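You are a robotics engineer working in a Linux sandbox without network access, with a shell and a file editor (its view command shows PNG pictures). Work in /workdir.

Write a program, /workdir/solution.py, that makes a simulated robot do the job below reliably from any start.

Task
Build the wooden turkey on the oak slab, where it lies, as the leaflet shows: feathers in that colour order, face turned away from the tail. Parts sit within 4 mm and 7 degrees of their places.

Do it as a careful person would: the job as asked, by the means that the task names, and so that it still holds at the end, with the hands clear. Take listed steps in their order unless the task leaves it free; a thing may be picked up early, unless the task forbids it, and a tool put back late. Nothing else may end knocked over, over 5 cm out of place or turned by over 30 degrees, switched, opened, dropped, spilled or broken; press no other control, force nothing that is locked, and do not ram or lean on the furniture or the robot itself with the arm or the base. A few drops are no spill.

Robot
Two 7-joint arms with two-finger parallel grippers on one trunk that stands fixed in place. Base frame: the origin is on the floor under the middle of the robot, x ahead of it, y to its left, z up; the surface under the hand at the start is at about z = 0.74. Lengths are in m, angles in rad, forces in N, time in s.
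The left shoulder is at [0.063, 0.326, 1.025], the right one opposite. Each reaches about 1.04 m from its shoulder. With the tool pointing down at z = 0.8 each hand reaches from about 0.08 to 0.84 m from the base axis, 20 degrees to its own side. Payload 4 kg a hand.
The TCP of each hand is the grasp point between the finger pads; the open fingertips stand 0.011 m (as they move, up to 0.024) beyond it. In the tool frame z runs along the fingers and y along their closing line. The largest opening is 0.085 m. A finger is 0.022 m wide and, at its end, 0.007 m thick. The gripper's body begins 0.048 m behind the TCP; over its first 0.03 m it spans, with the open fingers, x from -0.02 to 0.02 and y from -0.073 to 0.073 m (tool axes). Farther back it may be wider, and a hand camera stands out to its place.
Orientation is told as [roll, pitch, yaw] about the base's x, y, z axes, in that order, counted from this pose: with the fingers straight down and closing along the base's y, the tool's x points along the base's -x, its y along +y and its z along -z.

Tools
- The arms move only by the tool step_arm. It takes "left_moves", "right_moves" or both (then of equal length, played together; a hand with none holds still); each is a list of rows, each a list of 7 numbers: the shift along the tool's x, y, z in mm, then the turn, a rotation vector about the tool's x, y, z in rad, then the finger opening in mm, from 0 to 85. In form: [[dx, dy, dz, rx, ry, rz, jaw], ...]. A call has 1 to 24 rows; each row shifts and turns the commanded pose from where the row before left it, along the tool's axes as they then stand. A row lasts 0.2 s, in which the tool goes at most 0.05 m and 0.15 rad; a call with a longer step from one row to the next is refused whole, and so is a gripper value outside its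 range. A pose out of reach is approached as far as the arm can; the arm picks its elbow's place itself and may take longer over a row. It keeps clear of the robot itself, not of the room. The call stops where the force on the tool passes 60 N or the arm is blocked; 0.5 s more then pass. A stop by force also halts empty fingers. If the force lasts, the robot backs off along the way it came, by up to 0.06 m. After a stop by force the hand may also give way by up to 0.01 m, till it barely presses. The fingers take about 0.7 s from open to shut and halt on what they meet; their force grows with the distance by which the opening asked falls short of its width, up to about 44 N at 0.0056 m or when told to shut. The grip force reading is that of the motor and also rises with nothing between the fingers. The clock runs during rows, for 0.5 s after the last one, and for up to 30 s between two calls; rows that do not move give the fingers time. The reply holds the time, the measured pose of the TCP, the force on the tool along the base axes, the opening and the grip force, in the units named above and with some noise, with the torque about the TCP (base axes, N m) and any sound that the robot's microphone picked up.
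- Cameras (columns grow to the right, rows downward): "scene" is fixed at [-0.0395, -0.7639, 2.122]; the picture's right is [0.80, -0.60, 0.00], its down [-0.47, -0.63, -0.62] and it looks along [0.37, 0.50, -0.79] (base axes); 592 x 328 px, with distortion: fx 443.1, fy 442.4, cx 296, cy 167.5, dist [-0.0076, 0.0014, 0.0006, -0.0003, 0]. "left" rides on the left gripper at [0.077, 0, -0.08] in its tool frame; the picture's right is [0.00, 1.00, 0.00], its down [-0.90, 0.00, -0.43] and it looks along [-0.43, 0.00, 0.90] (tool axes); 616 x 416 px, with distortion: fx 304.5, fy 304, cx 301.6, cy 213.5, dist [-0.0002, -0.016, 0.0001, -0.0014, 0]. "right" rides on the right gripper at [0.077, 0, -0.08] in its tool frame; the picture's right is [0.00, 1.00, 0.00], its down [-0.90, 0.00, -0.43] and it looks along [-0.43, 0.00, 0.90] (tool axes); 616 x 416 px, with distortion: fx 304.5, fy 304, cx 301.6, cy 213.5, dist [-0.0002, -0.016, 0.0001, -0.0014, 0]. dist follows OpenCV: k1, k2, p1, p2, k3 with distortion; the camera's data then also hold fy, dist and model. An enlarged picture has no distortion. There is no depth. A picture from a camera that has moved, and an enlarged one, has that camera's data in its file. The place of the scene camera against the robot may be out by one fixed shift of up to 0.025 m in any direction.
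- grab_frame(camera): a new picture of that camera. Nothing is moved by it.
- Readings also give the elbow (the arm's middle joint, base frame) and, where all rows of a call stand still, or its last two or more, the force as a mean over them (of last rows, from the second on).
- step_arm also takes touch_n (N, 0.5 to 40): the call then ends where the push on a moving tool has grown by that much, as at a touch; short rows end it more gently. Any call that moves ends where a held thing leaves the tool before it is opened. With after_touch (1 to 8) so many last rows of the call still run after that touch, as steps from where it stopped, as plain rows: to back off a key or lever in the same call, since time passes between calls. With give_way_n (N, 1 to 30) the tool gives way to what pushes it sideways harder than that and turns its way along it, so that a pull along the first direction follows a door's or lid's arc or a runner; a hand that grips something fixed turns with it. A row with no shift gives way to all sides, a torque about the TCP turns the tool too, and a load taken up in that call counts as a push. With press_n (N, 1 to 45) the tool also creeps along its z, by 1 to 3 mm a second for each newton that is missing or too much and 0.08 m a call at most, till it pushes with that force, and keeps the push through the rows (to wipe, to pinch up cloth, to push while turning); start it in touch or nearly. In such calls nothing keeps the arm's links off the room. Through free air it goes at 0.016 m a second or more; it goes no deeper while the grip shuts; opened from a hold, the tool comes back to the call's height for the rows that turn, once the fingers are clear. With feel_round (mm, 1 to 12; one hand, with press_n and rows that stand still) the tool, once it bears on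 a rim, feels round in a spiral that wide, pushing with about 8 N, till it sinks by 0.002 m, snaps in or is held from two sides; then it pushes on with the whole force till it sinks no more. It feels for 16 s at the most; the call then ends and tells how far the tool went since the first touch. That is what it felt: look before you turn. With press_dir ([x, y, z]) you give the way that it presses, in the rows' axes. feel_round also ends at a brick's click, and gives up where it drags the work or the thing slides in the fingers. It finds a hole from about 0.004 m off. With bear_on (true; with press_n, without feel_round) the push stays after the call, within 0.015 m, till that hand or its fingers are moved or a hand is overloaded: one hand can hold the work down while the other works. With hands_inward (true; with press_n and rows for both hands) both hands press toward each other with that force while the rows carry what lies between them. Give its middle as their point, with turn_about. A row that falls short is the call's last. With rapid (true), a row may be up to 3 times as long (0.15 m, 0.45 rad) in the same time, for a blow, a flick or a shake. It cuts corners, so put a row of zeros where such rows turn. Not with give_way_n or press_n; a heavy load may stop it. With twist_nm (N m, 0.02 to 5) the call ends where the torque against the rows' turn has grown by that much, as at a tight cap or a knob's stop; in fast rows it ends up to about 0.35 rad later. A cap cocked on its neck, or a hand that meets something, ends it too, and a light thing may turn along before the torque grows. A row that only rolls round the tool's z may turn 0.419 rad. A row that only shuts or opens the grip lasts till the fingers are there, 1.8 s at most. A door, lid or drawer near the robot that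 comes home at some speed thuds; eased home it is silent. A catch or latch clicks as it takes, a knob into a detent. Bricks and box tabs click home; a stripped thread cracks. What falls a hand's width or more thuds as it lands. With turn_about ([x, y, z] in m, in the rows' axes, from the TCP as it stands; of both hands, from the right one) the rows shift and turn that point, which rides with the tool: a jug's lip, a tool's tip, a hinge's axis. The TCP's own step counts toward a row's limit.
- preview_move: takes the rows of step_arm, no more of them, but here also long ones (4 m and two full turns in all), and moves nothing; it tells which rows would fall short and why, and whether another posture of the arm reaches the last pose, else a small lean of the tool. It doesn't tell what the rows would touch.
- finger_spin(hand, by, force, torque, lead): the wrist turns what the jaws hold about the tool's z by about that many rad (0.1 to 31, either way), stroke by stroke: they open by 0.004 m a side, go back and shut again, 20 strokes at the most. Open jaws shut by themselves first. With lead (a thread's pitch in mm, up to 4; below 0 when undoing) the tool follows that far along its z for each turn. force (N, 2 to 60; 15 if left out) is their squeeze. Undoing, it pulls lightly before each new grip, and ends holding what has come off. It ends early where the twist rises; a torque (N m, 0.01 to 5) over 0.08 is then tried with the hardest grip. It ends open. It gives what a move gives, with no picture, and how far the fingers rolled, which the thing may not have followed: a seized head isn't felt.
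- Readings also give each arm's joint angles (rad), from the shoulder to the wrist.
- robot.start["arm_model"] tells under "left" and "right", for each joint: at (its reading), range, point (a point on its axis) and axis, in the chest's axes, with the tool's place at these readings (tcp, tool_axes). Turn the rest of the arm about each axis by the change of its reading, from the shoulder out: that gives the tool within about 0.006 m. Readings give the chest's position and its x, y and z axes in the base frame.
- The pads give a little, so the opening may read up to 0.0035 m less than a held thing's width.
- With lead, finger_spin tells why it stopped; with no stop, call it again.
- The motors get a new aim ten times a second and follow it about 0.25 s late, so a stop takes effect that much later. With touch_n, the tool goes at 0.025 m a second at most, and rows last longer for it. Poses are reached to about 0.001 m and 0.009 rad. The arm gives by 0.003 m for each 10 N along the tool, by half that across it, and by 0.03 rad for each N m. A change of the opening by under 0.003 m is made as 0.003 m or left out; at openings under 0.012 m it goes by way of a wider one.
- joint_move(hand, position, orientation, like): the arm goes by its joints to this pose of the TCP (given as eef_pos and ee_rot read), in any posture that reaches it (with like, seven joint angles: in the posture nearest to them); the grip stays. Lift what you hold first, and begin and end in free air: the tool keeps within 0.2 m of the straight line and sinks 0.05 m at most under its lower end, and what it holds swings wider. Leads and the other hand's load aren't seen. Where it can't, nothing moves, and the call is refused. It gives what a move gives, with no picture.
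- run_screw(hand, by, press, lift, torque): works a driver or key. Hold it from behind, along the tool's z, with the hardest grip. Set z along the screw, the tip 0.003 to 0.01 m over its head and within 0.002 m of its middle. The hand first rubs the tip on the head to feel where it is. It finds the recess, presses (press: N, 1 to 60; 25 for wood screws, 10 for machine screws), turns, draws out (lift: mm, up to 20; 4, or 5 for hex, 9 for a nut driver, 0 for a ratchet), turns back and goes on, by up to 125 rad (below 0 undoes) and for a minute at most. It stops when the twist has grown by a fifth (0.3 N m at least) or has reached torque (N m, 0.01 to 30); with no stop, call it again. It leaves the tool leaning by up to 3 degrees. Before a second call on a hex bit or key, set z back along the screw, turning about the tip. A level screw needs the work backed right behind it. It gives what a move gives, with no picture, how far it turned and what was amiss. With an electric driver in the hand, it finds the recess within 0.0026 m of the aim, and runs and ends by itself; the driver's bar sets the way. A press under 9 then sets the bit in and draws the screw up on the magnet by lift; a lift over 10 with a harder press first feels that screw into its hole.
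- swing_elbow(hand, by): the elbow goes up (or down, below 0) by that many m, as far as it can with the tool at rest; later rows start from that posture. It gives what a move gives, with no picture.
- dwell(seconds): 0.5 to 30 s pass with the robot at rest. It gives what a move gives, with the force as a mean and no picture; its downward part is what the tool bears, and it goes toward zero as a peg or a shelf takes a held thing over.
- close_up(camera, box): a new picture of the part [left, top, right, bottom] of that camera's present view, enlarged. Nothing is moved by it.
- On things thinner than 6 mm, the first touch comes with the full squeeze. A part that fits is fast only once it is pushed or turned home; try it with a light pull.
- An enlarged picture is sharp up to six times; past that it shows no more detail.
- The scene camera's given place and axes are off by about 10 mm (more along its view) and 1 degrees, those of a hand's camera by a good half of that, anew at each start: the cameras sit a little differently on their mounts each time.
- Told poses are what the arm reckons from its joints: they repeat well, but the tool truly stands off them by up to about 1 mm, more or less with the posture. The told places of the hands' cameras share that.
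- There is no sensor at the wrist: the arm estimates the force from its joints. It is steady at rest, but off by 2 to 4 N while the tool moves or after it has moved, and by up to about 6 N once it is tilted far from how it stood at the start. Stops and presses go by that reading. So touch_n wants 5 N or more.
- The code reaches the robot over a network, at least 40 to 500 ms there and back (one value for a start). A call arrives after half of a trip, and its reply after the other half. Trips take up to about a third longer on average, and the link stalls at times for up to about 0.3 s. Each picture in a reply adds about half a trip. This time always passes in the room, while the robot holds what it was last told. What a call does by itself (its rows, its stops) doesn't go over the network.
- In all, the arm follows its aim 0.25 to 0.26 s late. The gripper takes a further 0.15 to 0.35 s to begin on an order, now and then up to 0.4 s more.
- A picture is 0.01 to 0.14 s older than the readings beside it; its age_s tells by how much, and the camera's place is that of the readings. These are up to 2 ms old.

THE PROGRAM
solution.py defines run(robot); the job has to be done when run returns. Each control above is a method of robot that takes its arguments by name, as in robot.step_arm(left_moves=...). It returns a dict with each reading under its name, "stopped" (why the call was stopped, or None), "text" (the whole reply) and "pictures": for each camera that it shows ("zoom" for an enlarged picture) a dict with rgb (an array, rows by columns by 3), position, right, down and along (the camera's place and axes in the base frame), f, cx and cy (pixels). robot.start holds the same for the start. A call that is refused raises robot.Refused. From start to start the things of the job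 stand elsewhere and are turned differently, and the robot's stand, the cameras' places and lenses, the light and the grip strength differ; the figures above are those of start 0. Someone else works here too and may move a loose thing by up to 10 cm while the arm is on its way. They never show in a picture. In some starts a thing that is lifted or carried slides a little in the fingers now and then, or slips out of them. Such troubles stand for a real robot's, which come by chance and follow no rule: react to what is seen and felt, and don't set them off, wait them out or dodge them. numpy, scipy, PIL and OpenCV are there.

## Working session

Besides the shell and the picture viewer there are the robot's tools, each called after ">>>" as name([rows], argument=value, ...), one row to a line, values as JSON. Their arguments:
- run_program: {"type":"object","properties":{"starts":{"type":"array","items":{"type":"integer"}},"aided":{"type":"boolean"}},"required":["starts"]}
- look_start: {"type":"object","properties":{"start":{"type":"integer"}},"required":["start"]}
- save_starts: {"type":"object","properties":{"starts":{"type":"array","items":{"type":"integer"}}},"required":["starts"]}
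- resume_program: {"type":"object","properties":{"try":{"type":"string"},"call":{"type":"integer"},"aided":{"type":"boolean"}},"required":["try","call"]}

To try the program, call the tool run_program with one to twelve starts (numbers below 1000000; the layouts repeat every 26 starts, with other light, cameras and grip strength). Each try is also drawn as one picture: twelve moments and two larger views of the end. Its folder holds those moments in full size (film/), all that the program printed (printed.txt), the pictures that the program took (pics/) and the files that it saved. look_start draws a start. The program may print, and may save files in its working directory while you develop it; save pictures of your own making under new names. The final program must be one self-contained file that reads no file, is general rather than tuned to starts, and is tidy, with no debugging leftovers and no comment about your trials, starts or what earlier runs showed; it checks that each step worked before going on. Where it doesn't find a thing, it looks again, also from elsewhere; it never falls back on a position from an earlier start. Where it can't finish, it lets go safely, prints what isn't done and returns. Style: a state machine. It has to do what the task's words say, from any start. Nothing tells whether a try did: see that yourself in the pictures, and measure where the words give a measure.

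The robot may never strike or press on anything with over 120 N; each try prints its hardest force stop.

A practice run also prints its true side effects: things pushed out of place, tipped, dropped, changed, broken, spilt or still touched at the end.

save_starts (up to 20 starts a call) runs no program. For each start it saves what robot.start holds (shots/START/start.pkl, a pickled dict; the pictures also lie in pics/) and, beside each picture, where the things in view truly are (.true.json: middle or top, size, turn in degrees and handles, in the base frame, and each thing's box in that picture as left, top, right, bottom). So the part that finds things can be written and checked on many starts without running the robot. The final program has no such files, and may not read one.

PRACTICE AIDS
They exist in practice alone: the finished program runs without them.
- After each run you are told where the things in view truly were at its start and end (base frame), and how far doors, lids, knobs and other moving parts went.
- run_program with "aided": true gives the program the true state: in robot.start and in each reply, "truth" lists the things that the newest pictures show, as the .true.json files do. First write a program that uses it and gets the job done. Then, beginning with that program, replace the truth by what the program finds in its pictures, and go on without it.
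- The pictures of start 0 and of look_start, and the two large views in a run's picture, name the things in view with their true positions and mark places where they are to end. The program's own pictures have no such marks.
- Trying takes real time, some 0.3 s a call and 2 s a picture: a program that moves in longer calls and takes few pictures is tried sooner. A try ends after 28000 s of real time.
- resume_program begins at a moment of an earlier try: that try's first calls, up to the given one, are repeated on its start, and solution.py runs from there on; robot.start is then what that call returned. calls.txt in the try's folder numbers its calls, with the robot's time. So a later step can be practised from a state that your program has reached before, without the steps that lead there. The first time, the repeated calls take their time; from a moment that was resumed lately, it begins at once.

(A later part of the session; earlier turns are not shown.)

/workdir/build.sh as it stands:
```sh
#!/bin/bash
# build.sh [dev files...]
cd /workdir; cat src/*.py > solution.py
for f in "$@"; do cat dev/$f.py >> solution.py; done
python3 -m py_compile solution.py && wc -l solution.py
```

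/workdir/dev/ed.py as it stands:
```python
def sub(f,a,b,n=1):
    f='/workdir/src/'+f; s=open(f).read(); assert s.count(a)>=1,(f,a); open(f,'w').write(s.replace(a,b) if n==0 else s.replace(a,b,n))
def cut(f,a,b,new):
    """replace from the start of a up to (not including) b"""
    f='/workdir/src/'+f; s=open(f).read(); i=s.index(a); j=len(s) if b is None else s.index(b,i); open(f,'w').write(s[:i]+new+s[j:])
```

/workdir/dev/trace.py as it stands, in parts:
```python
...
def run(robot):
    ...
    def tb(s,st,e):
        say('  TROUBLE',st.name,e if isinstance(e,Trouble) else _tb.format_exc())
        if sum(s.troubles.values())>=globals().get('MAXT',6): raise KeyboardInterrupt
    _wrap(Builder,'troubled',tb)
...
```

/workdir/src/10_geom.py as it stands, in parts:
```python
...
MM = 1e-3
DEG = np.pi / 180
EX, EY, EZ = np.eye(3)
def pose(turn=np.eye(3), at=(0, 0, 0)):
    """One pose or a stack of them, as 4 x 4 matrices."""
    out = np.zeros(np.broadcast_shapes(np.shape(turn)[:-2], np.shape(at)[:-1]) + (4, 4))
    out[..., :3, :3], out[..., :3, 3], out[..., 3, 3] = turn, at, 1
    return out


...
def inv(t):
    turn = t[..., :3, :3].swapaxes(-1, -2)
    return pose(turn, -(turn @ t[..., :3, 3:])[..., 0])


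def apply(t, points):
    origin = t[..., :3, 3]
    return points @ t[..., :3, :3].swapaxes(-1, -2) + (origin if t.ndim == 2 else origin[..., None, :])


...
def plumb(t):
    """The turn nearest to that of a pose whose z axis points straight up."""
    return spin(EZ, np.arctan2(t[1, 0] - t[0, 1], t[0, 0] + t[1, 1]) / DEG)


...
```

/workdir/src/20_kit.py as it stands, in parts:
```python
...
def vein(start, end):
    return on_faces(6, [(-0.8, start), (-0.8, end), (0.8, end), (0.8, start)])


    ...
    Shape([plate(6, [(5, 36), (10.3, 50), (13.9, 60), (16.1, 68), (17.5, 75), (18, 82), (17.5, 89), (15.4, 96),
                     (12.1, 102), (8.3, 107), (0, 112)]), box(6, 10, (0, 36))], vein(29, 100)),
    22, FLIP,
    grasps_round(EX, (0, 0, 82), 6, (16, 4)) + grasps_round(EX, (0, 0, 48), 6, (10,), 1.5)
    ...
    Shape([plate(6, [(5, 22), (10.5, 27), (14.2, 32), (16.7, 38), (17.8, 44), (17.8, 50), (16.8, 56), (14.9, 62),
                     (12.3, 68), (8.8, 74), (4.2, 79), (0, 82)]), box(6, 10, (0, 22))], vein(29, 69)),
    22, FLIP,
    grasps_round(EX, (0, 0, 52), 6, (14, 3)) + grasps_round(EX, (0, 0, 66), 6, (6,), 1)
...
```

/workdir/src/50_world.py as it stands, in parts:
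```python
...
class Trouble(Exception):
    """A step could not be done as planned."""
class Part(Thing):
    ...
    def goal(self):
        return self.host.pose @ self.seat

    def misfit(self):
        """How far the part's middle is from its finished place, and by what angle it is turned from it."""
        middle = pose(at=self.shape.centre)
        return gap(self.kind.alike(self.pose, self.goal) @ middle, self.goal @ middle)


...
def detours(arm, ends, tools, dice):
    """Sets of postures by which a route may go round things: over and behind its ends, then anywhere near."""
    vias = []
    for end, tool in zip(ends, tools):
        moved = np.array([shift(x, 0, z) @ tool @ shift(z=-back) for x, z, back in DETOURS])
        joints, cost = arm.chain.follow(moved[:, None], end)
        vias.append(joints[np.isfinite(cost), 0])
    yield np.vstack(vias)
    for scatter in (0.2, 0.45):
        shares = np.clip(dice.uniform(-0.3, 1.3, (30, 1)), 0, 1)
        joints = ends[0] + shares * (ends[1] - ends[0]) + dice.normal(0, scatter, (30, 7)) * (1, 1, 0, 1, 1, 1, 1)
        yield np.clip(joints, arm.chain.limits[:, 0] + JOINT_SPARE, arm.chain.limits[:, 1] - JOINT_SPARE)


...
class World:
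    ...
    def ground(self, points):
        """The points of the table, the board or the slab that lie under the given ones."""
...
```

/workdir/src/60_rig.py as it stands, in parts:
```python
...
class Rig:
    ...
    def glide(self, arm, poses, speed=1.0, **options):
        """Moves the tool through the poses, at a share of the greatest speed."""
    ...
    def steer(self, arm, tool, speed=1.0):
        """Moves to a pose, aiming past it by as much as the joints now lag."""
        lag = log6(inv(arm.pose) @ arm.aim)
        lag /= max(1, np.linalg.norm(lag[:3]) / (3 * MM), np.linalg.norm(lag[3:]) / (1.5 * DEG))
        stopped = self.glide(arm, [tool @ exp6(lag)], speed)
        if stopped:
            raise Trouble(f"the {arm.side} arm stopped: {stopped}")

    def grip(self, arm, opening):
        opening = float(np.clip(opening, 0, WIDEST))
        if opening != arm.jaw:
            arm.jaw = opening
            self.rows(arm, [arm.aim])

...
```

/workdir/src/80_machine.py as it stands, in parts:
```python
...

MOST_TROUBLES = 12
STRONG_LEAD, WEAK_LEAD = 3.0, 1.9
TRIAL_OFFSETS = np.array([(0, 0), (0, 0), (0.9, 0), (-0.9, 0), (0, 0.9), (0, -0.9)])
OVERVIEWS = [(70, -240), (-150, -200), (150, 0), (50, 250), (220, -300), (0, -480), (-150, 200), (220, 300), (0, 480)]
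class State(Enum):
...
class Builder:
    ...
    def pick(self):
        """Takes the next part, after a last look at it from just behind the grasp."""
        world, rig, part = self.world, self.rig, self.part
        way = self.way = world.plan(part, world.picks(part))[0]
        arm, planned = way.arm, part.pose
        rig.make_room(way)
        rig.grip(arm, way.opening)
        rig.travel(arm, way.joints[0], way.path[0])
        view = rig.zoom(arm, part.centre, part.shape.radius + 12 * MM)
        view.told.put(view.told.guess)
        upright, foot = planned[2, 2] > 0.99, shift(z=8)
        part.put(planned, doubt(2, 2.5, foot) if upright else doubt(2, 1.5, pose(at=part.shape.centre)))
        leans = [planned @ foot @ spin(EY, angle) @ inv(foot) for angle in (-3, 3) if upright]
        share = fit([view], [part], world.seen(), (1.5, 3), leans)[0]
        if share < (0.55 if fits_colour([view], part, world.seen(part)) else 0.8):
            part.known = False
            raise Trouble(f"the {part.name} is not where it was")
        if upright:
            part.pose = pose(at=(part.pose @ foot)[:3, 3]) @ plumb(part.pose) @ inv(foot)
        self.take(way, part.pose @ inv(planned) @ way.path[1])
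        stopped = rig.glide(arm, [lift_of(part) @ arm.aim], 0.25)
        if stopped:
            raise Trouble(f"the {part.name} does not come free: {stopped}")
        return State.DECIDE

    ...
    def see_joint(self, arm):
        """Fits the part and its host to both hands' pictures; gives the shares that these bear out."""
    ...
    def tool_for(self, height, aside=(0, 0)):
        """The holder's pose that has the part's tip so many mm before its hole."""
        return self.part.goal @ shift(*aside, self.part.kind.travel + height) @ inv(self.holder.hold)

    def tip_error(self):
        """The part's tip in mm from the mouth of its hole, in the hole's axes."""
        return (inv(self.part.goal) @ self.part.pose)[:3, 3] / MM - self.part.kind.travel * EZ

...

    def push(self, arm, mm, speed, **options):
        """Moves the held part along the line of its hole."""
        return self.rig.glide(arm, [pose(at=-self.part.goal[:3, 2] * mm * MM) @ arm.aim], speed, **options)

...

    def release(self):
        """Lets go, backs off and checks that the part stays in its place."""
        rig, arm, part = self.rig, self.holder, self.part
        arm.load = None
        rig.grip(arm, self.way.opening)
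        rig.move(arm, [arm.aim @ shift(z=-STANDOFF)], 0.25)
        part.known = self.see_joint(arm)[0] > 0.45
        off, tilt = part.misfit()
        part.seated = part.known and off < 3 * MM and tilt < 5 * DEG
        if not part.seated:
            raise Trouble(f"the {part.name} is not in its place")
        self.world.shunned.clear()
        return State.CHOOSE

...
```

View /workdir/start0/pics/000_right.png

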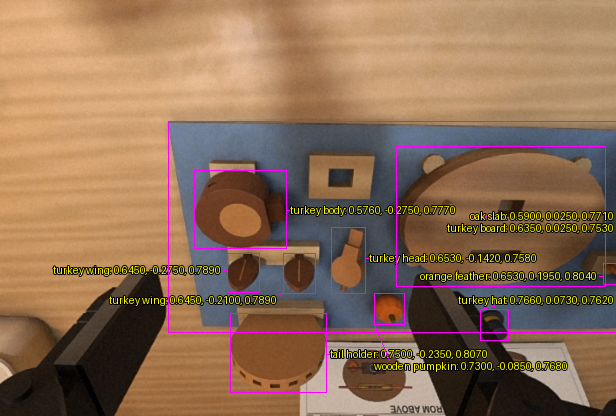

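```bash
cd /workdir && cat > /tmp/e1.py <<'EOF'
from ed import *
sub('20_kit.py',"vein(29, 100)),\n    22,","vein(29, 100)),\n    19,")
sub('20_kit.py',"vein(29, 69)),\n    22,","vein(29, 69)),\n    19,")
sub('50_world.py',"for scatter in (0.2, 0.45):","for scatter in (0.2, 0.45, 0.3, 0.6):")
cut('80_machine.py',"    def push(self","    def release(self",'''    def line_up(self, arm, aside):
        """Brings the tip just before its hole, in small steps since the joints stick and slip."""
        self.rig.steer(arm, self.tool_for(2.5, aside), 0.05)
        for allowed in np.linspace(0.35, 0.75, 10):
            off = self.tip_error() - (*aside, 1.6)
            if np.hypot(*off[:2]) < allowed and abs(off[2]) < 1.3:
                return
            self.rig.glide(arm, [pose(at=-0.6 * MM * self.part.goal[:3, :3] @ off) @ arm.aim], 0.05)

    def push(self, arm, depth, speed, **options):
        """Moves the held part along the line of its hole, aiming its tip at a depth in mm."""
        way = -(self.tip_error()[2] + depth) * MM * self.part.goal[:3, 2]
        return self.rig.glide(arm, [pose(at=way) @ arm.aim], speed, **options)

    def insert(self):
        """Tries the hole with a short push; if the tip goes in, pushes the part home and looks."""
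        arm, part = self.holder, self.part
        self.line_up(arm, TRIAL_OFFSETS[self.misses])
        free, axis, travel = arm.force, part.goal[:3, 2], part.kind.travel
        hardest = SIDEWAYS_FORCE / max(np.hypot(*axis[:2]), 0.4)
        self.push(arm, 4.5, 0.03)
        for _ in range(4 if self.tip_error()[2] < -2.2 else 0):
            self.push(arm, travel + 1.5, 0.06, touch_n=hardest)
            self.see_joint(arm)
            blocked = (arm.force - free) @ axis > hardest
            if self.tip_error()[2] + travel < (2.5 if blocked else 1.0) and part.misfit()[1] < 5 * DEG:
                return State.RELEASE
            if blocked:
                break
        self.misses += 1
        self.rig.glide(arm, [pose(at=(6 - self.tip_error()[2]) * MM * axis) @ arm.pose], 0.1)
        if self.misses == len(TRIAL_OFFSETS):
            raise Trouble(f"the {part.name} does not go in")
        return State.AIM

''')
sub('80_machine.py',"        arm.load = None\n        rig.grip(arm, self.way.opening)","        rig.glide(arm, [arm.pose], 0.05)\n        arm.load = None\n        rig.grip(arm, self.way.opening)")
sub('80_machine.py',"MOST_TROUBLES = 12\n","MOST_TROUBLES = 12\nSIDEWAYS_FORCE = 6.5\n")
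EOF
PYTHONPATH=dev python3 /tmp/e1.py && sed -i "s/globals().get('MAXT',6)/globals().get('MAXT',2)/" dev/trace.py && cut -c1-200 runs/012_start7/trace.txt | grep -n -v "joint\|push" | sed -n 20,90p
```

```text
20:     opening 19.9 F [2.7 0.1 2. ] err [ 0.36  0.01 -0.65 -0.18  0.26 -0.01]
21:[53|144s] DECIDE tail
22:   hold True 0.97 moved(tool axes) [ 1.38 -0.77 -0.76 -0.55 -0.01 -0.05]
23:[54|144s] CARRY tail
24:   place right dir [ 0.01  0.5  -0.87] watch [ 0.89 -0.25 -0.38]
25:[57|159s] AIM tail
29:[67|167s] INSERT tail
35:[77|179s] RELEASE tail
37:[81|184s] CHOOSE tail
38:[81|184s] PICK red feather
39:   park left
40:   take right w6 c0.2 at[ 0.   -2.36 90.81] z[ 0.    0.26 -0.97] dir [ 0.    0.26 -0.97] corr [ 0.25  0.05 -0.07 -0.11 -0.    0.19] open 30
41:     opening 6.0 F [1.9 0.8 1.4] err [-0.41  0.22 -0.53 -0.2  -0.16  0.34]
42:[92|215s] DECIDE red feather
43:   hold True 0.95 moved(tool axes) [-0.47  0.96 -0.11 -0.24  0.3   0.75]
44:[93|215s] CARRY red feather
45:   place right dir [-0.    0.71 -0.7 ] watch [ 0.8  -0.22 -0.56]
46:[97|233s] AIM red feather
50:[107|240s] INSERT red feather
61:[124|262s] AIM red feather
63:[126|262s] INSERT red feather
74:[143|285s] AIM red feather
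78:[153|293s] INSERT red feather
89:[167|311s] AIM red feather
91:[169|311s] INSERT red feather
102:[186|334s] AIM red feather
106:[196|341s] INSERT red feather
117:[213|363s] AIM red feather
119:[215|363s] INSERT red feather
130:  TROUBLE INSERT the red feather does not go in
131:[232|385s] RECOVER red feather
132:[233|388s] DECIDE red feather
133:   hold True 0.96 moved(tool axes) [ 0.57 -0.76  0.13  0.94  0.34  2.54]
134:[234|388s] CARRY red feather
135:   place right dir [-0.03  0.69 -0.72] watch [ 0.81 -0.21 -0.55]
136:[235|392s] AIM red feather
140:[245|399s] INSERT red feather
151:[259|417s] AIM red feather
153:[261|417s] INSERT red feather
164:[278|440s] AIM red feather
168:[288|447s] INSERT red feather
179:[302|466s] AIM red feather
183:[312|473s] INSERT red feather
194:[329|495s] AIM red feather
198:[339|502s] INSERT red feather
209:[353|521s] AIM red feather
213:[363|529s] INSERT red feather
224:  TROUBLE INSERT the red feather does not go in
225:[378|550s] RECOVER red feather
226:[379|553s] DECIDE red feather
227:   hold True 0.9 moved(tool axes) [ 1.74 -0.94 -0.08  0.38 -0.13  2.41]
228:[380|553s] CARRY red feather
229:   place right dir [-0.03  0.68 -0.73] watch [ 0.91 -0.22 -0.36]
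230:[383|562s] AIM red feather
234:[393|569s] INSERT red feather
245:[410|591s] AIM red feather
247:[412|591s] INSERT red feather
258:[429|614s] AIM red feather
260:[431|614s] INSERT red feather
271:[445|632s] AIM red feather
273:[447|632s] INSERT red feather
284:[464|655s] AIM red feather
286:[466|655s] INSERT red feather
297:[481|676s] AIM red feather
299:[483|676s] INSERT red feather
310:  TROUBLE INSERT the red feather does not go in
311:[500|699s] RECOVER red feather
312:[501|701s] DECIDE red feather
313:   hold True 0.97 moved(tool axes) [ 1.1   0.46  0.06 -0.53 -0.67  0.59]
314:[502|701s] CARRY red feather
315:   place right dir [-0.04  0.71 -0.7 ] watch [ 0.91 -0.22 -0.36]
```

```bash
cd /workdir && cat > /tmp/e2.py <<'EOF'
from ed import *
sub('80_machine.py',"""        if upright:
            part.pose = pose(at=(part.pose @ foot)[:3, 3]) @ plumb(part.pose) @ inv(foot)
""","""        corners = apply(part.pose, part.shape.corners)
        afloat = (corners - world.ground(corners))[:, 2].min()
        if upright:
            part.pose = pose(at=(part.pose @ foot)[:3, 3]) @ plumb(part.pose) @ inv(foot)
        elif abs(afloat) < 4 * MM:
            part.pose = pose(at=-afloat * EZ) @ part.pose
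""")
EOF
PYTHONPATH=dev python3 /tmp/e2.py && ./build.sh log trace
```

```text
2280 solution.py
```

>>> run_program(starts=[1,4,8,12], aided=true)

```text
start 1: the program ran to its end; ended at 896 s after 493 calls; force stops 0; side effects: none; picture: runs/013_start1/film.png
truly, at the start (base frame, m): tail holder middle [0.75, -0.335, 0.807], turned -90.0 degrees; red feather middle [0.533, 0.215, 0.804], turned -90.0 degrees; orange feather middle [0.653, 0.095, 0.804], turned -90.0 degrees; yellow feather middle [0.533, 0.155, 0.804], turned -90.0 degrees; green feather middle [0.653, 0.215, 0.804], turned -90.0 degrees; yellow feather middle [0.653, 0.275, 0.804], turned -90.0 degrees; orange feather middle [0.533, 0.095, 0.804], turned -90.0 degrees; red feather middle [0.653, 0.155, 0.804], turned -90.0 degrees; turkey body middle [0.649, -0.506, 0.788], turned -7.0 degrees; turkey wing middle [0.645, -0.31, 0.789], turned -90.0 degrees; turkey wing middle [0.645, -0.375, 0.789], turned -90.0 degrees; turkey head middle [0.572, -0.344, 0.759], turned 92.0 degrees; turkey hat middle [0.736, -0.042, 0.762], turned -105.0 degrees; wooden pumpkin middle [0.732, -0.158, 0.768], turned 17.0 degrees; oak slab middle [0.59, -0.075, 0.771], turned -90.0 degrees; turkey board middle [0.635, -0.075, 0.753], turned -90.0 degrees
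truly, at the end (base frame, m): tail holder middle [0.63, -0.076, 0.821], turned -90.0 degrees; red feather middle [0.63, -0.16, 0.866], turned -90.0 degrees; orange feather middle [0.629, -0.012, 0.892], turned -90.0 degrees; yellow feather middle [0.63, -0.11, 0.91], turned -90.0 degrees; green feather middle [0.63, -0.076, 0.916], turned -90.0 degrees; yellow feather middle [0.63, -0.041, 0.91], turned -90.0 degrees; orange feather middle [0.63, -0.139, 0.892], turned -90.0 degrees; red feather middle [0.629, 0.009, 0.866], turned -90.0 degrees; turkey body middle [0.568, -0.075, 0.811], turned 90.0 degrees; turkey wing middle [0.567, -0.017, 0.842], turned -90.0 degrees; turkey wing middle [0.568, -0.134, 0.842], turned -90.0 degrees; turkey head middle [0.58, -0.339, 0.759], turned 85.0 degrees; turkey hat middle [0.736, -0.042, 0.762], turned -105.0 degrees; wooden pumpkin middle [0.562, -0.149, 0.8], turned -1.0 degrees; oak slab middle [0.59, -0.075, 0.771], turned -90.0 degrees; turkey board middle [0.635, -0.075, 0.753], turned -90.0 degrees
pick: the head does not come free: stopped in row 3 (right hand): the held thing left the tool; the commanded pose is now the measured one
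hand_over: the head slipped out of the right hand
seated 12 sim 895 calls 493 wall 906 cpu 149

start 4: the program ran to its end; ended at 600 s after 357 calls; force stops 0; side effects: tk body is still touched; picture: runs/013_start4/film.png
truly, at the start (base frame, m): tail holder middle [0.75, -0.135, 0.807], turned -90.0 degrees; red feather middle [0.533, 0.415, 0.804], turned -90.0 degrees; orange feather middle [0.653, 0.295, 0.804], turned -90.0 degrees; yellow feather middle [0.533, 0.355, 0.804], turned -90.0 degrees; green feather middle [0.653, 0.415, 0.804], turned -90.0 degrees; yellow feather middle [0.653, 0.475, 0.804], turned -90.0 degrees; orange feather middle [0.533, 0.295, 0.804], turned -90.0 degrees; red feather middle [0.653, 0.355, 0.804], turned -90.0 degrees; turkey body middle [0.582, -0.099, 0.796], turned 51.0 degrees; turkey wing middle [0.645, -0.11, 0.789], turned -90.0 degrees; turkey wing middle [0.645, -0.175, 0.789], turned -90.0 degrees; turkey head middle [0.795, -0.048, 0.757], turned -98.0 degrees; turkey hat middle [0.741, 0.231, 0.762], turned -61.0 degrees; wooden pumpkin middle [0.728, 0.117, 0.768], turned 129.0 degrees; oak slab middle [0.59, 0.125, 0.771], turned -90.0 degrees
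truly, at the end (base frame, m): tail holder middle [0.63, 0.125, 0.821], turned -90.0 degrees; red feather middle [0.631, 0.041, 0.866], turned -90.0 degrees; orange feather middle [0.629, 0.189, 0.892], turned -90.0 degrees; yellow feather middle [0.631, 0.09, 0.91], turned -90.0 degrees; green feather middle [0.63, 0.125, 0.916], turned -90.0 degrees; yellow feather middle [0.628, 0.16, 0.91], turned -90.0 degrees; orange feather middle [0.63, 0.062, 0.892], turned -89.0 degrees; red feather middle [0.629, 0.209, 0.866], turned -90.0 degrees; turkey body middle [0.586, -0.102, 0.796], turned 65.0 degrees; turkey wing middle [0.645, -0.11, 0.789], turned -90.0 degrees; turkey wing middle [0.645, -0.175, 0.789], turned -90.0 degrees; turkey head middle [0.795, -0.048, 0.757], turned -98.0 degrees; turkey hat middle [0.741, 0.231, 0.762], turned -61.0 degrees; wooden pumpkin middle [0.728, 0.117, 0.768], turned 129.0 degrees; oak slab middle [0.59, 0.125, 0.771], turned -90.0 degrees; turkey board middle [0.635, 0.125, 0.753], turned -90.0 degrees
pick: the fingers shut to 41.6 mm on the body
pick: the body slipped out of the left hand
seated 8 sim 600 calls 357 wall 615 cpu 108

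start 8: the program ran to its end; ended at 727 s after 442 calls; force stops 0; side effects: tk body is still touched; picture: runs/013_start8/film.png
truly, at the start (base frame, m): tail holder middle [0.75, -0.285, 0.807], turned -90.0 degrees; red feather middle [0.533, 0.265, 0.804], turned -90.0 degrees; orange feather middle [0.653, 0.145, 0.804], turned -90.0 degrees; yellow feather middle [0.533, 0.205, 0.804], turned -90.0 degrees; green feather middle [0.653, 0.265, 0.804], turned -90.0 degrees; yellow feather middle [0.653, 0.325, 0.804], turned -90.0 degrees; orange feather middle [0.533, 0.145, 0.804], turned -90.0 degrees; red feather middle [0.653, 0.205, 0.804], turned -90.0 degrees; turkey body middle [0.553, -0.421, 0.788], turned 32.0 degrees; turkey wing middle [0.645, -0.26, 0.789], turned -90.0 degrees; turkey wing middle [0.645, -0.325, 0.789], turned -90.0 degrees; turkey head middle [0.635, -0.199, 0.758], turned 25.0 degrees; turkey hat middle [0.714, 0.001, 0.762], turned 175.0 degrees; wooden pumpkin middle [0.748, -0.065, 0.768], turned 10.0 degrees; oak slab middle [0.59, -0.025, 0.771], turned -90.0 degrees; turkey board middle [0.635, -0.025, 0.753], turned -90.0 degrees
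truly, at the end (base frame, m): tail holder middle [0.631, -0.025, 0.821], turned -90.0 degrees; red feather middle [0.63, -0.109, 0.866], turned 90.0 degrees; orange feather middle [0.631, 0.038, 0.892], turned -90.0 degrees; yellow feather middle [0.629, -0.06, 0.91], turned -90.0 degrees; green feather middle [0.629, -0.025, 0.916], turned -90.0 degrees; yellow feather middle [0.632, 0.01, 0.91], turned -90.0 degrees; orange feather middle [0.63, -0.088, 0.892], turned -90.0 degrees; red feather middle [0.631, 0.059, 0.866], turned -90.0 degrees; turkey body middle [0.344, -0.555, 0.78], turned 32.0 degrees; turkey wing middle [0.645, -0.26, 0.789], turned -90.0 degrees; turkey wing middle [0.645, -0.325, 0.789], turned -90.0 degrees; turkey head middle [0.636, -0.199, 0.758], turned 25.0 degrees; turkey hat middle [0.714, 0.001, 0.762], turned 175.0 degrees; wooden pumpkin middle [0.748, -0.065, 0.768], turned 10.0 degrees
aim: the tail and its place are not clearly seen
pick: the fingers shut to 68.7 mm on the body
seated 8 sim 727 calls 442 wall 775 cpu 155

start 12: the program ran to its end; ended at 1478 s after 792 calls; force stops 0; side effects: none; picture: runs/013_start12/film.png
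truly, at the start (base frame, m): tail holder middle [0.75, -0.235, 0.807], turned -90.0 degrees; red feather middle [0.533, 0.315, 0.804], turned -90.0 degrees; orange feather middle [0.653, 0.195, 0.804], turned -90.0 degrees; yellow feather middle [0.533, 0.255, 0.804], turned -90.0 degrees; green feather middle [0.653, 0.315, 0.804], turned -90.0 degrees; yellow feather middle [0.653, 0.375, 0.804], turned -90.0 degrees; orange feather middle [0.533, 0.195, 0.804], turned -90.0 degrees; red feather middle [0.653, 0.255, 0.804], turned -90.0 degrees; turkey body middle [0.539, -0.241, 0.796], turned -36.0 degrees; turkey wing middle [0.645, -0.21, 0.789], turned -90.0 degrees; turkey wing middle [0.645, -0.275, 0.789], turned -90.0 degrees; turkey head middle [0.601, -0.388, 0.75], turned -152.0 degrees; turkey hat middle [0.746, 0.126, 0.762], turned -172.0 degrees; wooden pumpkin middle [0.762, -0.019, 0.768], turned -18.0 degrees; oak slab middle [0.59, 0.025, 0.771], turned -90.0 degrees; turkey board middle [0.635, 0.025, 0.753], turned -90.0 degrees
truly, at the end (base frame, m): tail holder middle [0.63, 0.025, 0.821], turned -90.0 degrees; red feather middle [0.63, -0.06, 0.866], turned 90.0 degrees; orange feather middle [0.63, 0.088, 0.892], turned -90.0 degrees; yellow feather middle [0.631, -0.01, 0.91], turned -90.0 degrees; green feather middle [0.628, 0.024, 0.916], turned -90.0 degrees; yellow feather middle [0.632, 0.059, 0.91], turned -90.0 degrees; orange feather middle [0.629, -0.039, 0.892], turned -90.0 degrees; red feather middle [0.63, 0.109, 0.866], turned -90.0 degrees; turkey body middle [0.568, 0.025, 0.811], turned 90.0 degrees; turkey wing middle [0.568, 0.083, 0.842], turned -90.0 degrees; turkey wing middle [0.568, -0.034, 0.842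], turned -90.0 degrees; turkey head middle [0.56, 0.024, 0.882], turned -90.0 degrees; turkey hat middle [0.565, 0.024, 0.927], turned -180.0 degrees; wooden pumpkin middle [0.562, -0.049, 0.8], turned -1.0 degrees; oak slab middle [0.59, 0.025, 0.771], turned -90.0 degrees; turkey board middle [0.635, 0.025, 0.753], turned -90.0 degrees
release: the orange feather is not in its place
locate: the left arm stopped: stopped in row 10 (left hand): the arm was blocked (forearm on something outside); the commanded pose is now the measured one
seated 13 sim 1473 calls 792 wall 1624 cpu 458
```

```bash
cd /workdir && cat > dev/t.sh <<'EOF'
#!/bin/bash
# t.sh run [from-pattern] [lines]: the trace from the first match on
f=/workdir/runs/$1/trace.txt; n=$(grep -n -m1 -- "${2:-SURVEY}" $f | cut -d: -f1)
tail -n +$n $f | head -${3:-60} | sed -E 's/ +/ /g; s/\[ /[/g; s/ \]/]/g' | cut -c1-${4:-175}
EOF
chmod +x dev/t.sh; dev/t.sh 013_start1 "PICK body" 130
```

```text
[325|581s] PICK body
 take right w80 c0.0 at[-9. 0. 82.1] z[0. 0. -1.] dir [0. -0. -1.] corr [-1.32 0.31 -1.49 0.07 -0.04 -0.1] open 104
 opening 78.5 F [-1.8 1.5 6.2] err [0.14 0.52 -0.93 0.29 -0.17 -0.27]
[333|600s] DECIDE body
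 hold True 0.89 moved(tool axes) [-0.3 -1.14 0.39 0.18 0.35 -0.12]
[334|600s] CARRY body
 place right dir [0.01 -0. -1.] watch [-0.34 -0.87 -0.36]
[338|616s] AIM body
 joint[340] [0.81 0.92] tip [-1.64 1.7 23.47] rot [-0.04 0.23 -0.36] part [-1.56 2.5 1.42 -0.09 0.36 -0.04] host [0.57 0.38 -0.11]
 joint[344] [0.84 0.91] tip [0.19 0.4 8.97] rot [0.23 0.02 0.16] part [-0.22 -0.09 -0.01 -0.11 0.06 -0.02] host [-0.14 -0.26 -0.25]
 joint[348] [0.85 0.91] tip [0.28 -0.32 3.77] rot [0.12 0.14 -0.33] part [-0.12 -0.61 -0.33 -0.13 0.07 0.02] host [-0.09 -0.17 -0.24]
[348|624s] INSERT body
 before push: tip [0.26 -0.35 2.08]
 push 4.5 None tip [-0.31 -0.04 -4.54] F [-0.1 -0.9 0.4]
 push 18.5 None tip [0.26 0.03 -16.02] F [-0. -0.9 3.8]
 joint[357] [0.85 0.9] tip [0.64 0.37 -16.67] rot [0.18 0.05 0.19] part [0.5 0.24 -0.47 0.19 -0.01 0.03] host [0.12 -0.11 0.18]
[357|636s] RELEASE body
 joint[362] [0.87 0.9] tip [0.52 0.27 -16.77] rot [0.04 -0.14 0.23] part [0.3 -0.08 -0.48 -0.01 -0.44 -0.01] host [0.08 0.04 -0.26]
[362|642s] CHOOSE body
[362|642s] PICK pumpkin
 take right w40 c0.6 at[9.06 0. 31.69] z[-0.5 0. -0.87] dir [0.12 0.49 -0.87] corr [0.48 0.57 -1.32 0.34 0.1 -0.16] open 64
 opening 39.6 F [-1. 2.2 4.9] err [-0.11 -0.26 -0.56 0.25 0.19 -0.13]
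[370|675s] DECIDE pumpkin
 hold True 0.84 moved(tool axes) [0.26 -1.84 1.35 0.37 -0.83 -1.04]
[371|675s] CARRY pumpkin
 place right dir [0.26 0.44 -0.86] watch [0.56 -0.76 -0.34]
[373|690s] AIM pumpkin
 joint[375] [0.78 0.9] tip [0.13 -1.25 20.87] rot [-0.4 0.39 0.] part [-0.58 -0.9 -0.37 -0.14 0.33 0.] host [-0.93 0.07 0.73]
 joint[379] [0.81 0.9] tip [-0.02 0.69 9.] rot [0.56 -0.7 0.] part [0.06 -0.15 -0.11 0.22 -0.39 -0.] host [-0.03 -0.19 -0.3]
 joint[383] [0.81 0.92] tip [0.27 -0.29 4.38] rot [0.05 -0.25 0.] part [0.09 0.34 0.37 0.07 -0. -0.] host [-0.15 0.13 0.19]
[383|699s] INSERT pumpkin
 before push: tip [0.29 0.05 2.31]
 push 4.5 None tip [-0.49 0.15 -4.45] F [0.3 0.2 0.7]
 push 15.5 None tip [0.21 0.09 -12.74] F [-1.81 -0.1 5.19]
 joint[388] [0.81 0.93] tip [0.13 0.1 -13.18] rot [0.25 0.21 0.] part [0.1 0.12 -0.58 0.11 0.05 0.] host [0.14 0.12 -0.17]
[388|706s] RELEASE pumpkin
 joint[393] [0.81 0.95] tip [0.06 0.15 -13.18] rot [0.07 0.27 -0.] part [-0.62 0.2 -0.1 -0.15 -0.04 0.] host [-0.45 0.01 -0.05]
[393|714s] CHOOSE pumpkin
[393|714s] PICK wing
 take right w6 c1.2 at[0. -4.95 84.47] z[0. 0.26 -0.97] dir [-0. 0.26 -0.97] corr [-0.33 -0.52 -1.03 -0.03 -0.01 -0.2] open 30
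 opening 6.1 F [-1.4 1.4 3.7] err [-0.61 -0.05 -0.31 -0.05 0.13 -0.25]
[401|731s] DECIDE wing
 hold True 0.97 moved(tool axes) [-0.59 -2.01 0.78 -0.55 -0.36 1.06]
[402|731s] CARRY wing
 place right dir [-0.01 0.99 -0.17] watch [0.66 -0.5 -0.55]
[405|744s] AIM wing
 joint[407] [0.94 0.87] tip [1.21 0.88 23.26] rot [0.32 0.08 1.55] part [0.12 0.56 0.88 0.29 -0.07 1.52] host [-0.92 0.83 -0.4]
 joint[411] [0.94 0.87] tip [-0.27 -1.04 8.92] rot [-0.18 0.1 0.09] part [0.52 -0.82 0.18 -0.26 -0.35 0.04] host [-0. -0.11 -0.27]
 joint[415] [0.93 0.87] tip [0.39 -0.83 3.59] rot [-0.42 -0.09 0.06] part [0.25 -0.11 -0.1 -0.18 -0.16 -0.07] host [0.25 0.3 0.06]
[415|752s] INSERT wing
 before push: tip [-0.35 0.14 1.64]
 push 4.5 None tip [-0.13 -0.17 -4.57] F [-0.6 0.44 1.2]
 push 20.5 None tip [0.22 1.35 -18.64] F [-0.99 1.43 4.75]
 joint[425] [0.95 0.86] tip [0.23 -0.05 -18.31] rot [1.64 -0.05 0.08] part [-0.25 -0.33 -0.27 -0.03 0.08 0.02] host [-0.26 -0.37 0.26]
[425|765s] RELEASE wing
 joint[430] [0.94 0.88] tip [-0.39 0.5 -18.61] rot [2.69 0.83 0.11] part [-0.85 -0.31 1.04 2.23 0.73 -0.03] host [-0.3 -0.66 -0.19]
[430|771s] CHOOSE wing
[430|771s] PICK wing
 take right w6 c1.3 at[0. -9.56 82.56] z[0. 0.5 -0.87] dir [0. 0.5 -0.87] corr [0.05 -0.11 -0.33 -0.15 -0.01 0.1] open 30
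 opening 6.1 F [0.1 -0.8 3.9] err [0.43 0.21 -0.38 -0.04 -0.03 0.26]
[438|788s] DECIDE wing
 hold True 0.98 moved(tool axes) [-0.35 -1.64 -0.47 -1.14 0.3 0.73]
[439|788s] HAND_OVER wing
 park left
 hold True 0.96 moved(tool axes) [-0.81 0.49 -0.65 -0.01 -0.62 -0.76]
 take left w36 c3.8 at[-11.23 0. 50.01] z[0.97 0. -0.26] dir [0.04 -0.41 -0.91] corr [0.35 -1.37 0.93 -0.63 -0.73 -0.85] open 56
 opening 35.6 F [0.7 0.4 0.7] err [-0.07 0.66 -0.92 0.08 -0.14 -0.2]
[451|815s] DECIDE wing
 hold True 0.94 moved(tool axes) [-0.96 0.27 1.04 0.22 1.44 0.03]
[452|815s] CARRY wing
 place left dir [0.97 -0.21 -0.1] watch [0.16 0.25 -0.95]
[455|829s] AIM wing
 joint[457] [0.89 0.9] tip [-1.68 1.16 22.26] rot [-0.3 0.07 0.03] part [-0.33 0.54 -0.41 -0.01 -0.14 0.46] host [0.85 -0.14 -0.37]
 joint[461] [0.89 0.89] tip [-0. 0.11 9.13] rot [-0.35 -0.17 -0.21] part [-0.1 -0.06 0.32 -0.05 0.01 0.] host [-0.32 0.54 0.29]
 joint[465] [0.89 0.89] tip [0.26 0.5 4.72] rot [0.06 -0.09 0.05] part [-0.01 0.35 -0.33 -0.01 0.05 -0.09] host [-0.21 0.09 -0.18]
[465|837s] INSERT wing
 before push: tip [-0.04 -0.15 1.49]
 push 4.5 None tip [-0.43 -0.12 -4.73] F [-0.1 -0.28 0.35]
 push 20.5 None tip [0.41 -0.37 -18.59] F [1.29 -1.92 4.57]
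 joint[476] [0.91 0.86] tip [0.15 0.4 -18.6] rot [-0.22 -0.36 0.12] part [-0.37 0.1 -0.56 0.2 -0.08 0.25] host [-0.15 -0.43 0.25]
[476|851s] RELEASE wing
 joint[481] [0.93 0.88] tip [0.43 -0.65 -18.28] rot [-3.13 -1.9 -0.12] part [1. -0.45 0.59 -3.24 -1.43 -0.33] host [0.35 -0.12 -0.11]
[481|858s] CHOOSE wing
[481|858s] PICK head
 take right w75 c10.9 at[17.71 6.53 35.57] z[-0.84 -0.52 0.13] dir [0.23 -0.02 -0.97] corr [-0.49 1.05 -0.81 0.44 -1.38 0.38] open 99
 opening 74.5 F [-0.6 1.8 4.4] err [0.09 -0.33 -0.79 -0.07 -0.07 -0.01]
 TROUBLE PICK the head does not come free: stopped in row 3 (right hand): the held thing left the tool; the commanded pose is now the measured one
[489|882s] RECOVER head
[489|882s] DECIDE head
 hold True 0.57 moved(tool axes) [5.8 2.07 -1.95 0.99 5.09 13.85]
[490|882s] HAND_OVER head
 TROUBLE HAND_OVER the head slipped out of the right hand
[491|889s] RECOVER head
[492|892s] CHECK_BOARD head
 park left
 TROUBLE CHECK_BOARD the left arm stopped: stopped in row 7 (left hand): the arm was blocked (hand on the other arm); the commanded pose is now the measured one
```

View /workdir/runs/013_start12/film.png

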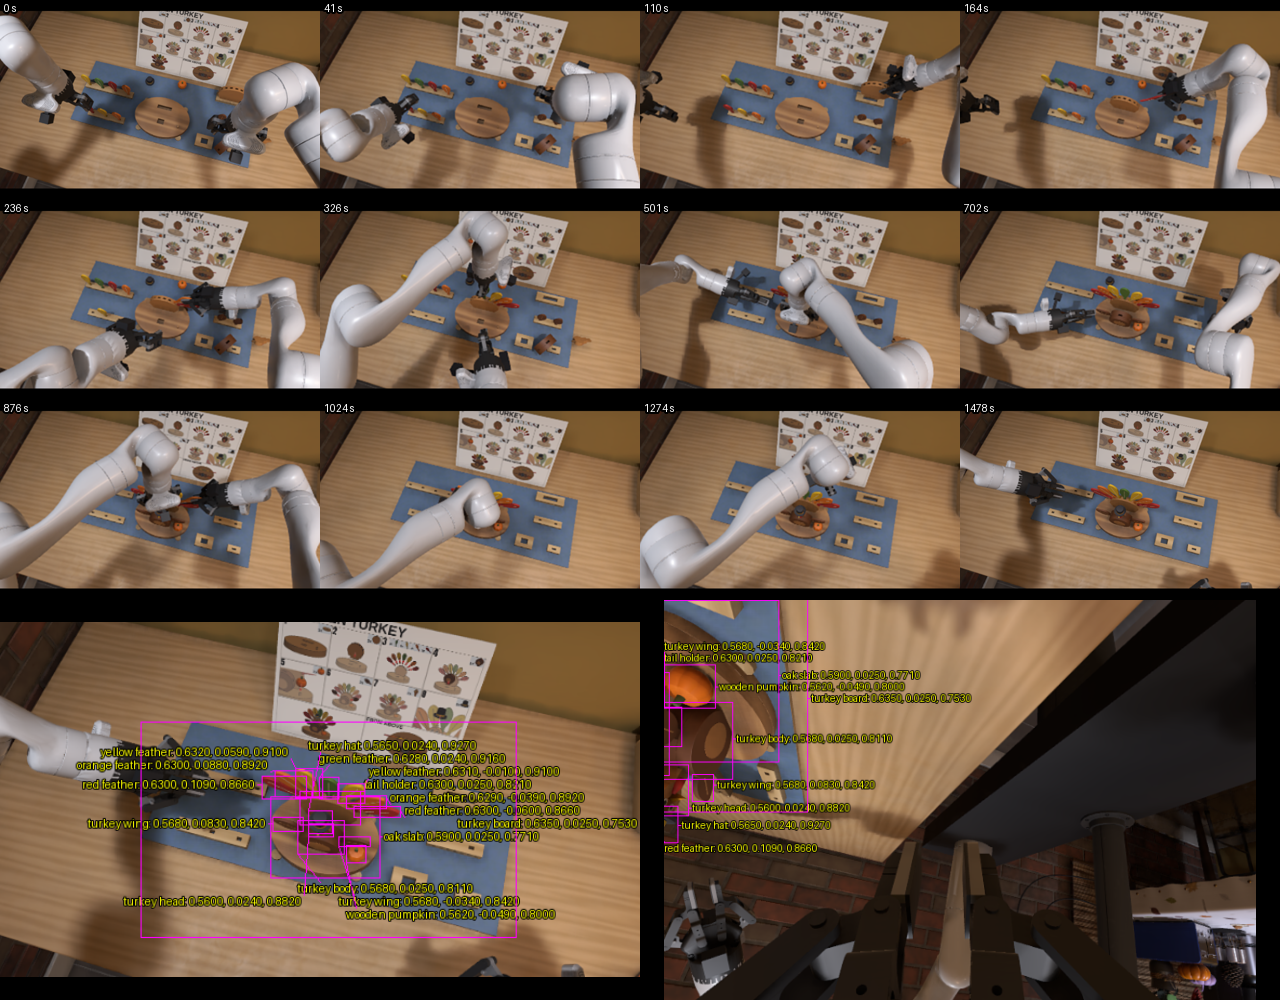

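```bash
cd /workdir && dev/t.sh 013_start12 "PICK head" 140 150 | grep -v "before push"
```

```text
[455|686s] PICK head
 take right w67 c12.1 at[17.63 -7.84 55.24] z[-0.96 0.23 -0.15] dir [-0.33 -0.1 -0.94] corr [-2.01 0.63 -1.11 -0.67 0.04 -0.44] open 91
 opening 66.5 F [-2.1 0.6 -0.7] err [0.11 -0.28 -0.43 -0.18 -0.26 -0.31]
[464|713s] DECIDE head
 hold True 0.93 moved(tool axes) [0.32 -0.1 1.49 0.24 -0.03 0.08]
[465|713s] HAND_OVER head
 hold True 0.92 moved(tool axes) [1.04 0.14 -1.86 0.02 0.08 -0.08]
 take left w41 c1.7 at[-3.1 0. 66.97] z[0.26 0. -0.97] dir [0.1 -0.99 -0.05] corr [-1.94 0.89 0.62 -0.09 0.11 -0.23] open 61
 opening 40.5 F [-4.8 0.4 1.7] err [0.27 -0.16 -0.27 -0.27 -0.17 0.3]
[478|737s] DECIDE head
 hold True 0.9 moved(tool axes) [0.14 0.02 0.28 0.08 -0.03 -0.11]
[479|737s] CARRY head
 park right
 place left dir [0.26 0.01 -0.96] watch [-0.09 0.92 -0.38]
[483|754s] AIM head
 joint[485] [0.86 0.91] tip [0.71 -1.79 22.35] rot [-0.28 0.37 0.18] part [1.24 -0.78 0.28 -0.19 0.11 -0.1] host [0.62 0.42 -0.56]
 joint[489] [0.86 0.92] tip [-0.16 -0.03 8.93] rot [-0.25 -0.03 0.12] part [-0.61 -0.18 -0.1 0.01 0.11 -0.06] host [-0.2 0.07 -0.23]
 joint[493] [0.87 0.91] tip [0.51 -0.34 3.54] rot [-0.15 0.11 0.34] part [0.37 0.25 -0.48 0.08 0.2 0.34] host [0.09 -0.02 0.02]
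[493|760s] INSERT head
 push 4.5 None tip [-0.25 0.03 -4.36] F [-0.57 -1.11 3.3]
 push 21.5 None tip [-0.07 -0.21 -18.26] F [0.25 -1.21 6.9]
 joint[502] [0.87 0.9] tip [-0.06 -0.12 -18.12] rot [-0.3 -0.18 -0.42] part [0.02 -0.22 0.22 0.07 -0.28 -0.32] host [0.08 0.12 0.09]
 push 21.5 None tip [0.18 -0.07 -18.11] F [-1.13 1.53 11.1]
 joint[505] [0.86 0.89] tip [0.02 -0.12 -18.18] rot [-0.2 -0.2 -0.45] part [-0.07 -0.01 -0.08 -0.18 0.14 0.03] host [0.03 -0.05 -0.01]
 push 21.5 None tip [0.66 -0.38 -18.17] F [-2.01 2.92 15.91]
 joint[508] [0.85 0.91] tip [0.4 -0.21 -18.53] rot [-0.26 0.47 -0.44] part [-0.36 0.14 -0.04 0.1 0.73 -0.01] host [-0.03 0.11 0.32]
 push 21.5 None tip [1.14 -0.27 -18.61] F [-1.27 2.27 18.4]
 joint[511] [0.85 0.9] tip [0.61 -0.29 -18.48] rot [-0.38 0.38 -0.41] part [-0.64 -0.15 0.12 -0.04 0.22 -0.07] host [-0.15 -0.09 -0.01]
[511|777s] RELEASE head
 joint[516] [0.86 0.9] tip [0.51 -0.3 -17.96] rot [-0.17 -1.81 -0.43] part [0.22 0.2 0.21 0.06 -2.38 -0.02] host [0.24 0.02 -0.22]
[516|783s] CHOOSE head
[516|783s] PICK hat
 take left w28 c0.0 at[0. 0. 32.42] z[0. 0. -1.] dir [-0. 0. -1.] corr [-0.34 -0.15 0.27 0.02 0.15 0.69] open 52
 opening 26.9 F [0.4 1.9 2.3] err [-0.33 -0.22 -0.17 0. 0.29 -0.]
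[524|816s] DECIDE hat
 hold True 0.93 moved(tool axes) [-0.24 -1.37 0.09 -0.1 0.8 0.02]
[525|816s] CARRY hat
 place left dir [0.05 0. -1.] watch [-0.11 0.99 -0.12]
[526|831s] AIM hat
 joint[528] [0.89 0.84] tip [-0.11 0.56 21.75] rot [0.21 -1.05 -0.] part [0.17 0.45 0.44 -0.12 -1.02 -0.] host [0.36 -0.51 -0.4]
 joint[532] [0.88 0.83] tip [0.16 0.4 7.85] rot [0.34 0.11 -0.] part [-0.22 -0. -0.24 0.47 0.1 0.] host [-0.13 0.32 0.32]
 joint[536] [0.85 0.84] tip [0.27 -0.02 4.37] rot [-0.33 -0.07 -0.] part [-0.1 -0.17 -0.11 -0.38 -0.11 -0.] host [-0.21 -0.35 0.07]
[536|837s] INSERT hat
 push 4.5 None tip [0.17 -0.36 -3.84] F [-0.42 0.5 -0.18]
 push 13.5 None tip [0.57 -0.36 -12.26] F [0.26 0.89 2.]
 joint[541] [0.85 0.79] tip [0.1 -0.4 -11.91] rot [0.24 -0.38 0.] part [0.18 -0.07 0.27 0.26 0.03 0.] host [0.08 0.25 -0.08]
[541|842s] RELEASE hat
 joint[546] [0.92 0.82] tip [0.17 -0.26 -12.05] rot [0.4 0.27 -0.] part [-1.47 -0.27 -0.11 0.32 -0.03 0.] host [-0.03 -0.15 0.5]
[546|847s] CHOOSE hat
[546|847s] INSPECT None
 park right
[549|851s] CHOOSE None
[549|851s] PICK orange feather
 take right w6 c0.0 at[0. 0. 91.12] z[0. 0. -1.] dir [0. 0.67 -0.74] corr [-1.19 3.12 -0.27 0.31 0.78 -3.1] open 30
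 opening 6.0 F [-2.6 1.2 1.1] err [0.11 0.59 -0.4 -0.13 0.28 -0.15]
[557|876s] DECIDE orange feather
 hold True 0.94 moved(tool axes) [-1.32 2.72 0.5 -0.11 0.83 0.77]
[558|876s] CARRY orange feather
 place right dir [0. 0.65 -0.76] watch [0.8 -0.22 -0.56]
[560|882s] AIM orange feather
 joint[562] [0.92 0.9] tip [2.46 1.6 24.21] rot [1.65 -0.24 1.13] part [0.12 1.21 0.89 1.41 -0.08 0.93] host [-2.46 0.34 -1.48]
 joint[566] [0.94 0.92] tip [-0.84 -0.27 8.53] rot [-0.3 -0.04 0.14] part [0.6 -0.43 -0.14 -0.18 -0.29 0.05] host [0.14 0.24 0.12]
 joint[570] [0.92 0.92] tip [-0.13 0.1 3.8] rot [0.18 -0.09 -0.32] part [-0.24 0.24 -0.34 0.06 0.22 -0.14] host [-0.06 0.14 -0.12]
[570|887s] INSERT orange feather
 push 4.5 None tip [-0.58 0.06 -4.27] F [-1.1 -0.63 0.66]
 push 20.5 None tip [-0.13 0.18 -19.33] F [-0.79 0.45 2.1]
 joint[575] [0.92 0.89] tip [-0.36 -0.24 -18.69] rot [0.45 0.17 -0.27] part [-0.18 0.15 -0.05 0.27 -0.11 -0.27] host [0.06 0.9 -0.16]
[575|893s] RELEASE orange feather
 joint[580] [0.94 0.91] tip [0.03 0.05 -18.99] rot [2.51 -0.45 0.58] part [0.56 0.3 0.15 2.25 -0.26 0.77] host [0.3 -0.21 0.26]
[580|897s] CHOOSE orange feather
[580|897s] PICK orange feather
 take left w6 c0.0 at[0. 0. 91.12] z[0. 0. -1.] dir [-0.02 -0.67 -0.74] corr [0.6 -0.43 -0.96 -2.4 1.14 0.66] open 30
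 opening 6.0 F [1. 1.8 1.5] err [0.2 -0.63 -0.24 -0.04 0.05 0.1]
[588|920s] DECIDE orange feather
 hold True 0.96 moved(tool axes) [-0.07 -1.4 0.18 0.07 0.22 -0.02]
[589|920s] CARRY orange feather
 place left dir [0. -0.64 -0.77] watch [0.89 0.29 -0.36]
[592|933s] AIM orange feather
 joint[594] [0.92 0.82] tip [-1.12 2.13 22.59] rot [-0.46 -0.16 -0.88] part [0.36 0.18 0.39 -0.14 -0.05 -1.22] host [1.87 -0.38 0.59]
 joint[598] [0.94 0.77] tip [-0.25 -0.58 9.49] rot [-0.4 0.01 -0.33] part [-0.27 0.08 0.23 -0.05 0.01 -0.21] host [-0.15 0.14 -0.15]
 joint[602] [0.94 0.79] tip [0.26 0.6 4.1] rot [0.07 -0.17 0.13] part [-0.13 -0.17 -0.27 -0.04 0.08 -0.01] host [0.02 0.07 0.08]
[602|940s] INSERT orange feather
 push 4.5 None tip [-0.52 -0.08 -4.6] F [0.51 -0.65 -2.35]
 push 20.5 None tip [-0.62 -0.16 -19.17] F [0.8 0.35 0.68]
 joint[609] [0.95 0.77] tip [1.7 1.51 -18.74] rot [0.45 -0.83 -0.42] part [2.16 0.94 -0.28 0.68 -1.03 -0.87] host [-0.07 -0.92 -0.13]
[609|948s] RELEASE orange feather
 joint[614] [0.92 0.88] tip [0.42 0.27 -18.72] rot [-3.22 0.14 -0.57] part [-1.58 -1.22 -0.81 -3.45 0.65 -0.13] host [0.7 0.01 -0.69]
 TROUBLE RELEASE the orange feather is not in its place
[614|953s] RECOVER orange feather
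[615|957s] CHECK_BOARD orange feather
 park right
[619|966s] CHOOSE orange feather
[619|966s] LOCATE orange feather
 identify 0.45
 examine orange feather [682.89 135.94 761.41] False [0.01 -0.68 0.74]
 identify 0.38
 examine orange feather [676.71 -89.06 764.27] False [0.01 -0.68 0.74]
 identify 0.66
 examine orange feather [555.41 200.54 817.27] False [0.01 -0.68 0.74]
 identify 0.09
 examine orange feather [407.06 -319.36 795.27] False [0.01 -0.68 0.74]
 identify 0.35
 examine orange feather [445.51 353.12 795.27] False [0.01 -0.68 0.74]
 identify 0.44
 examine orange feather [550.98 327.54 803.27] False [0.01 -0.68 0.74]
 identify 0.26
 examine orange feather [356.98 -478.34 795.27] False [0.01 -0.68 0.74]
 identify 0.43
 examine orange feather [421.4 -606.39 742.27] False [0.01 -0.68 0.74]
 identify 0.27
 examine orange feather [283.47 295.19 795.27] False [0.01 -0.68 0.74]
 identify 0.16
 examine orange feather [456.03 -389.9 795.27] False [0.01 -0.68 0.74]
 identify 0.46
 examine orange feather [657.51 388.46 803.27] False [0.01 -0.68 0.74]
 identify 0.45
 examine orange feather [640.94 268.98 803.27] False [0.01 -0.68 0.74]
 identify 0.76
 examine orange feather [569.42 184.03 761.41] False [0.01 -0.68 0.74]
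 identify 0.29
 examine orange feather [292.28 -1.3 753.41] False [0.01 -0.68 0.74]
 TROUBLE LOCATE the left arm stopped: stopped in row 10 (left hand): the arm was blocked (forearm on something outside); the commanded pose is now the
[695|1184s] RECOVER orange feather
[695|1184s] CHECK_BOARD orange feather
 park right
[698|1191s] CHOOSE orange feather
[698|1191s] LOCATE orange feather
 identify 0.46
 examine orange feather [682.94 136.17 761.13] False [0.01 -0.68 0.74]
 identify 0.66
 examine orange feather [728.05 204.11 761.13] False [0.01 -0.68 0.74]
 park right
 identify 0.13
 examine orange feather [329.81 52.77 753.13] False [0.01 -0.68 0.74]
 identify 0.51
 examine orange feather [681.51 -92.83 761.13] False [0.01 -0.68 0.74]
```

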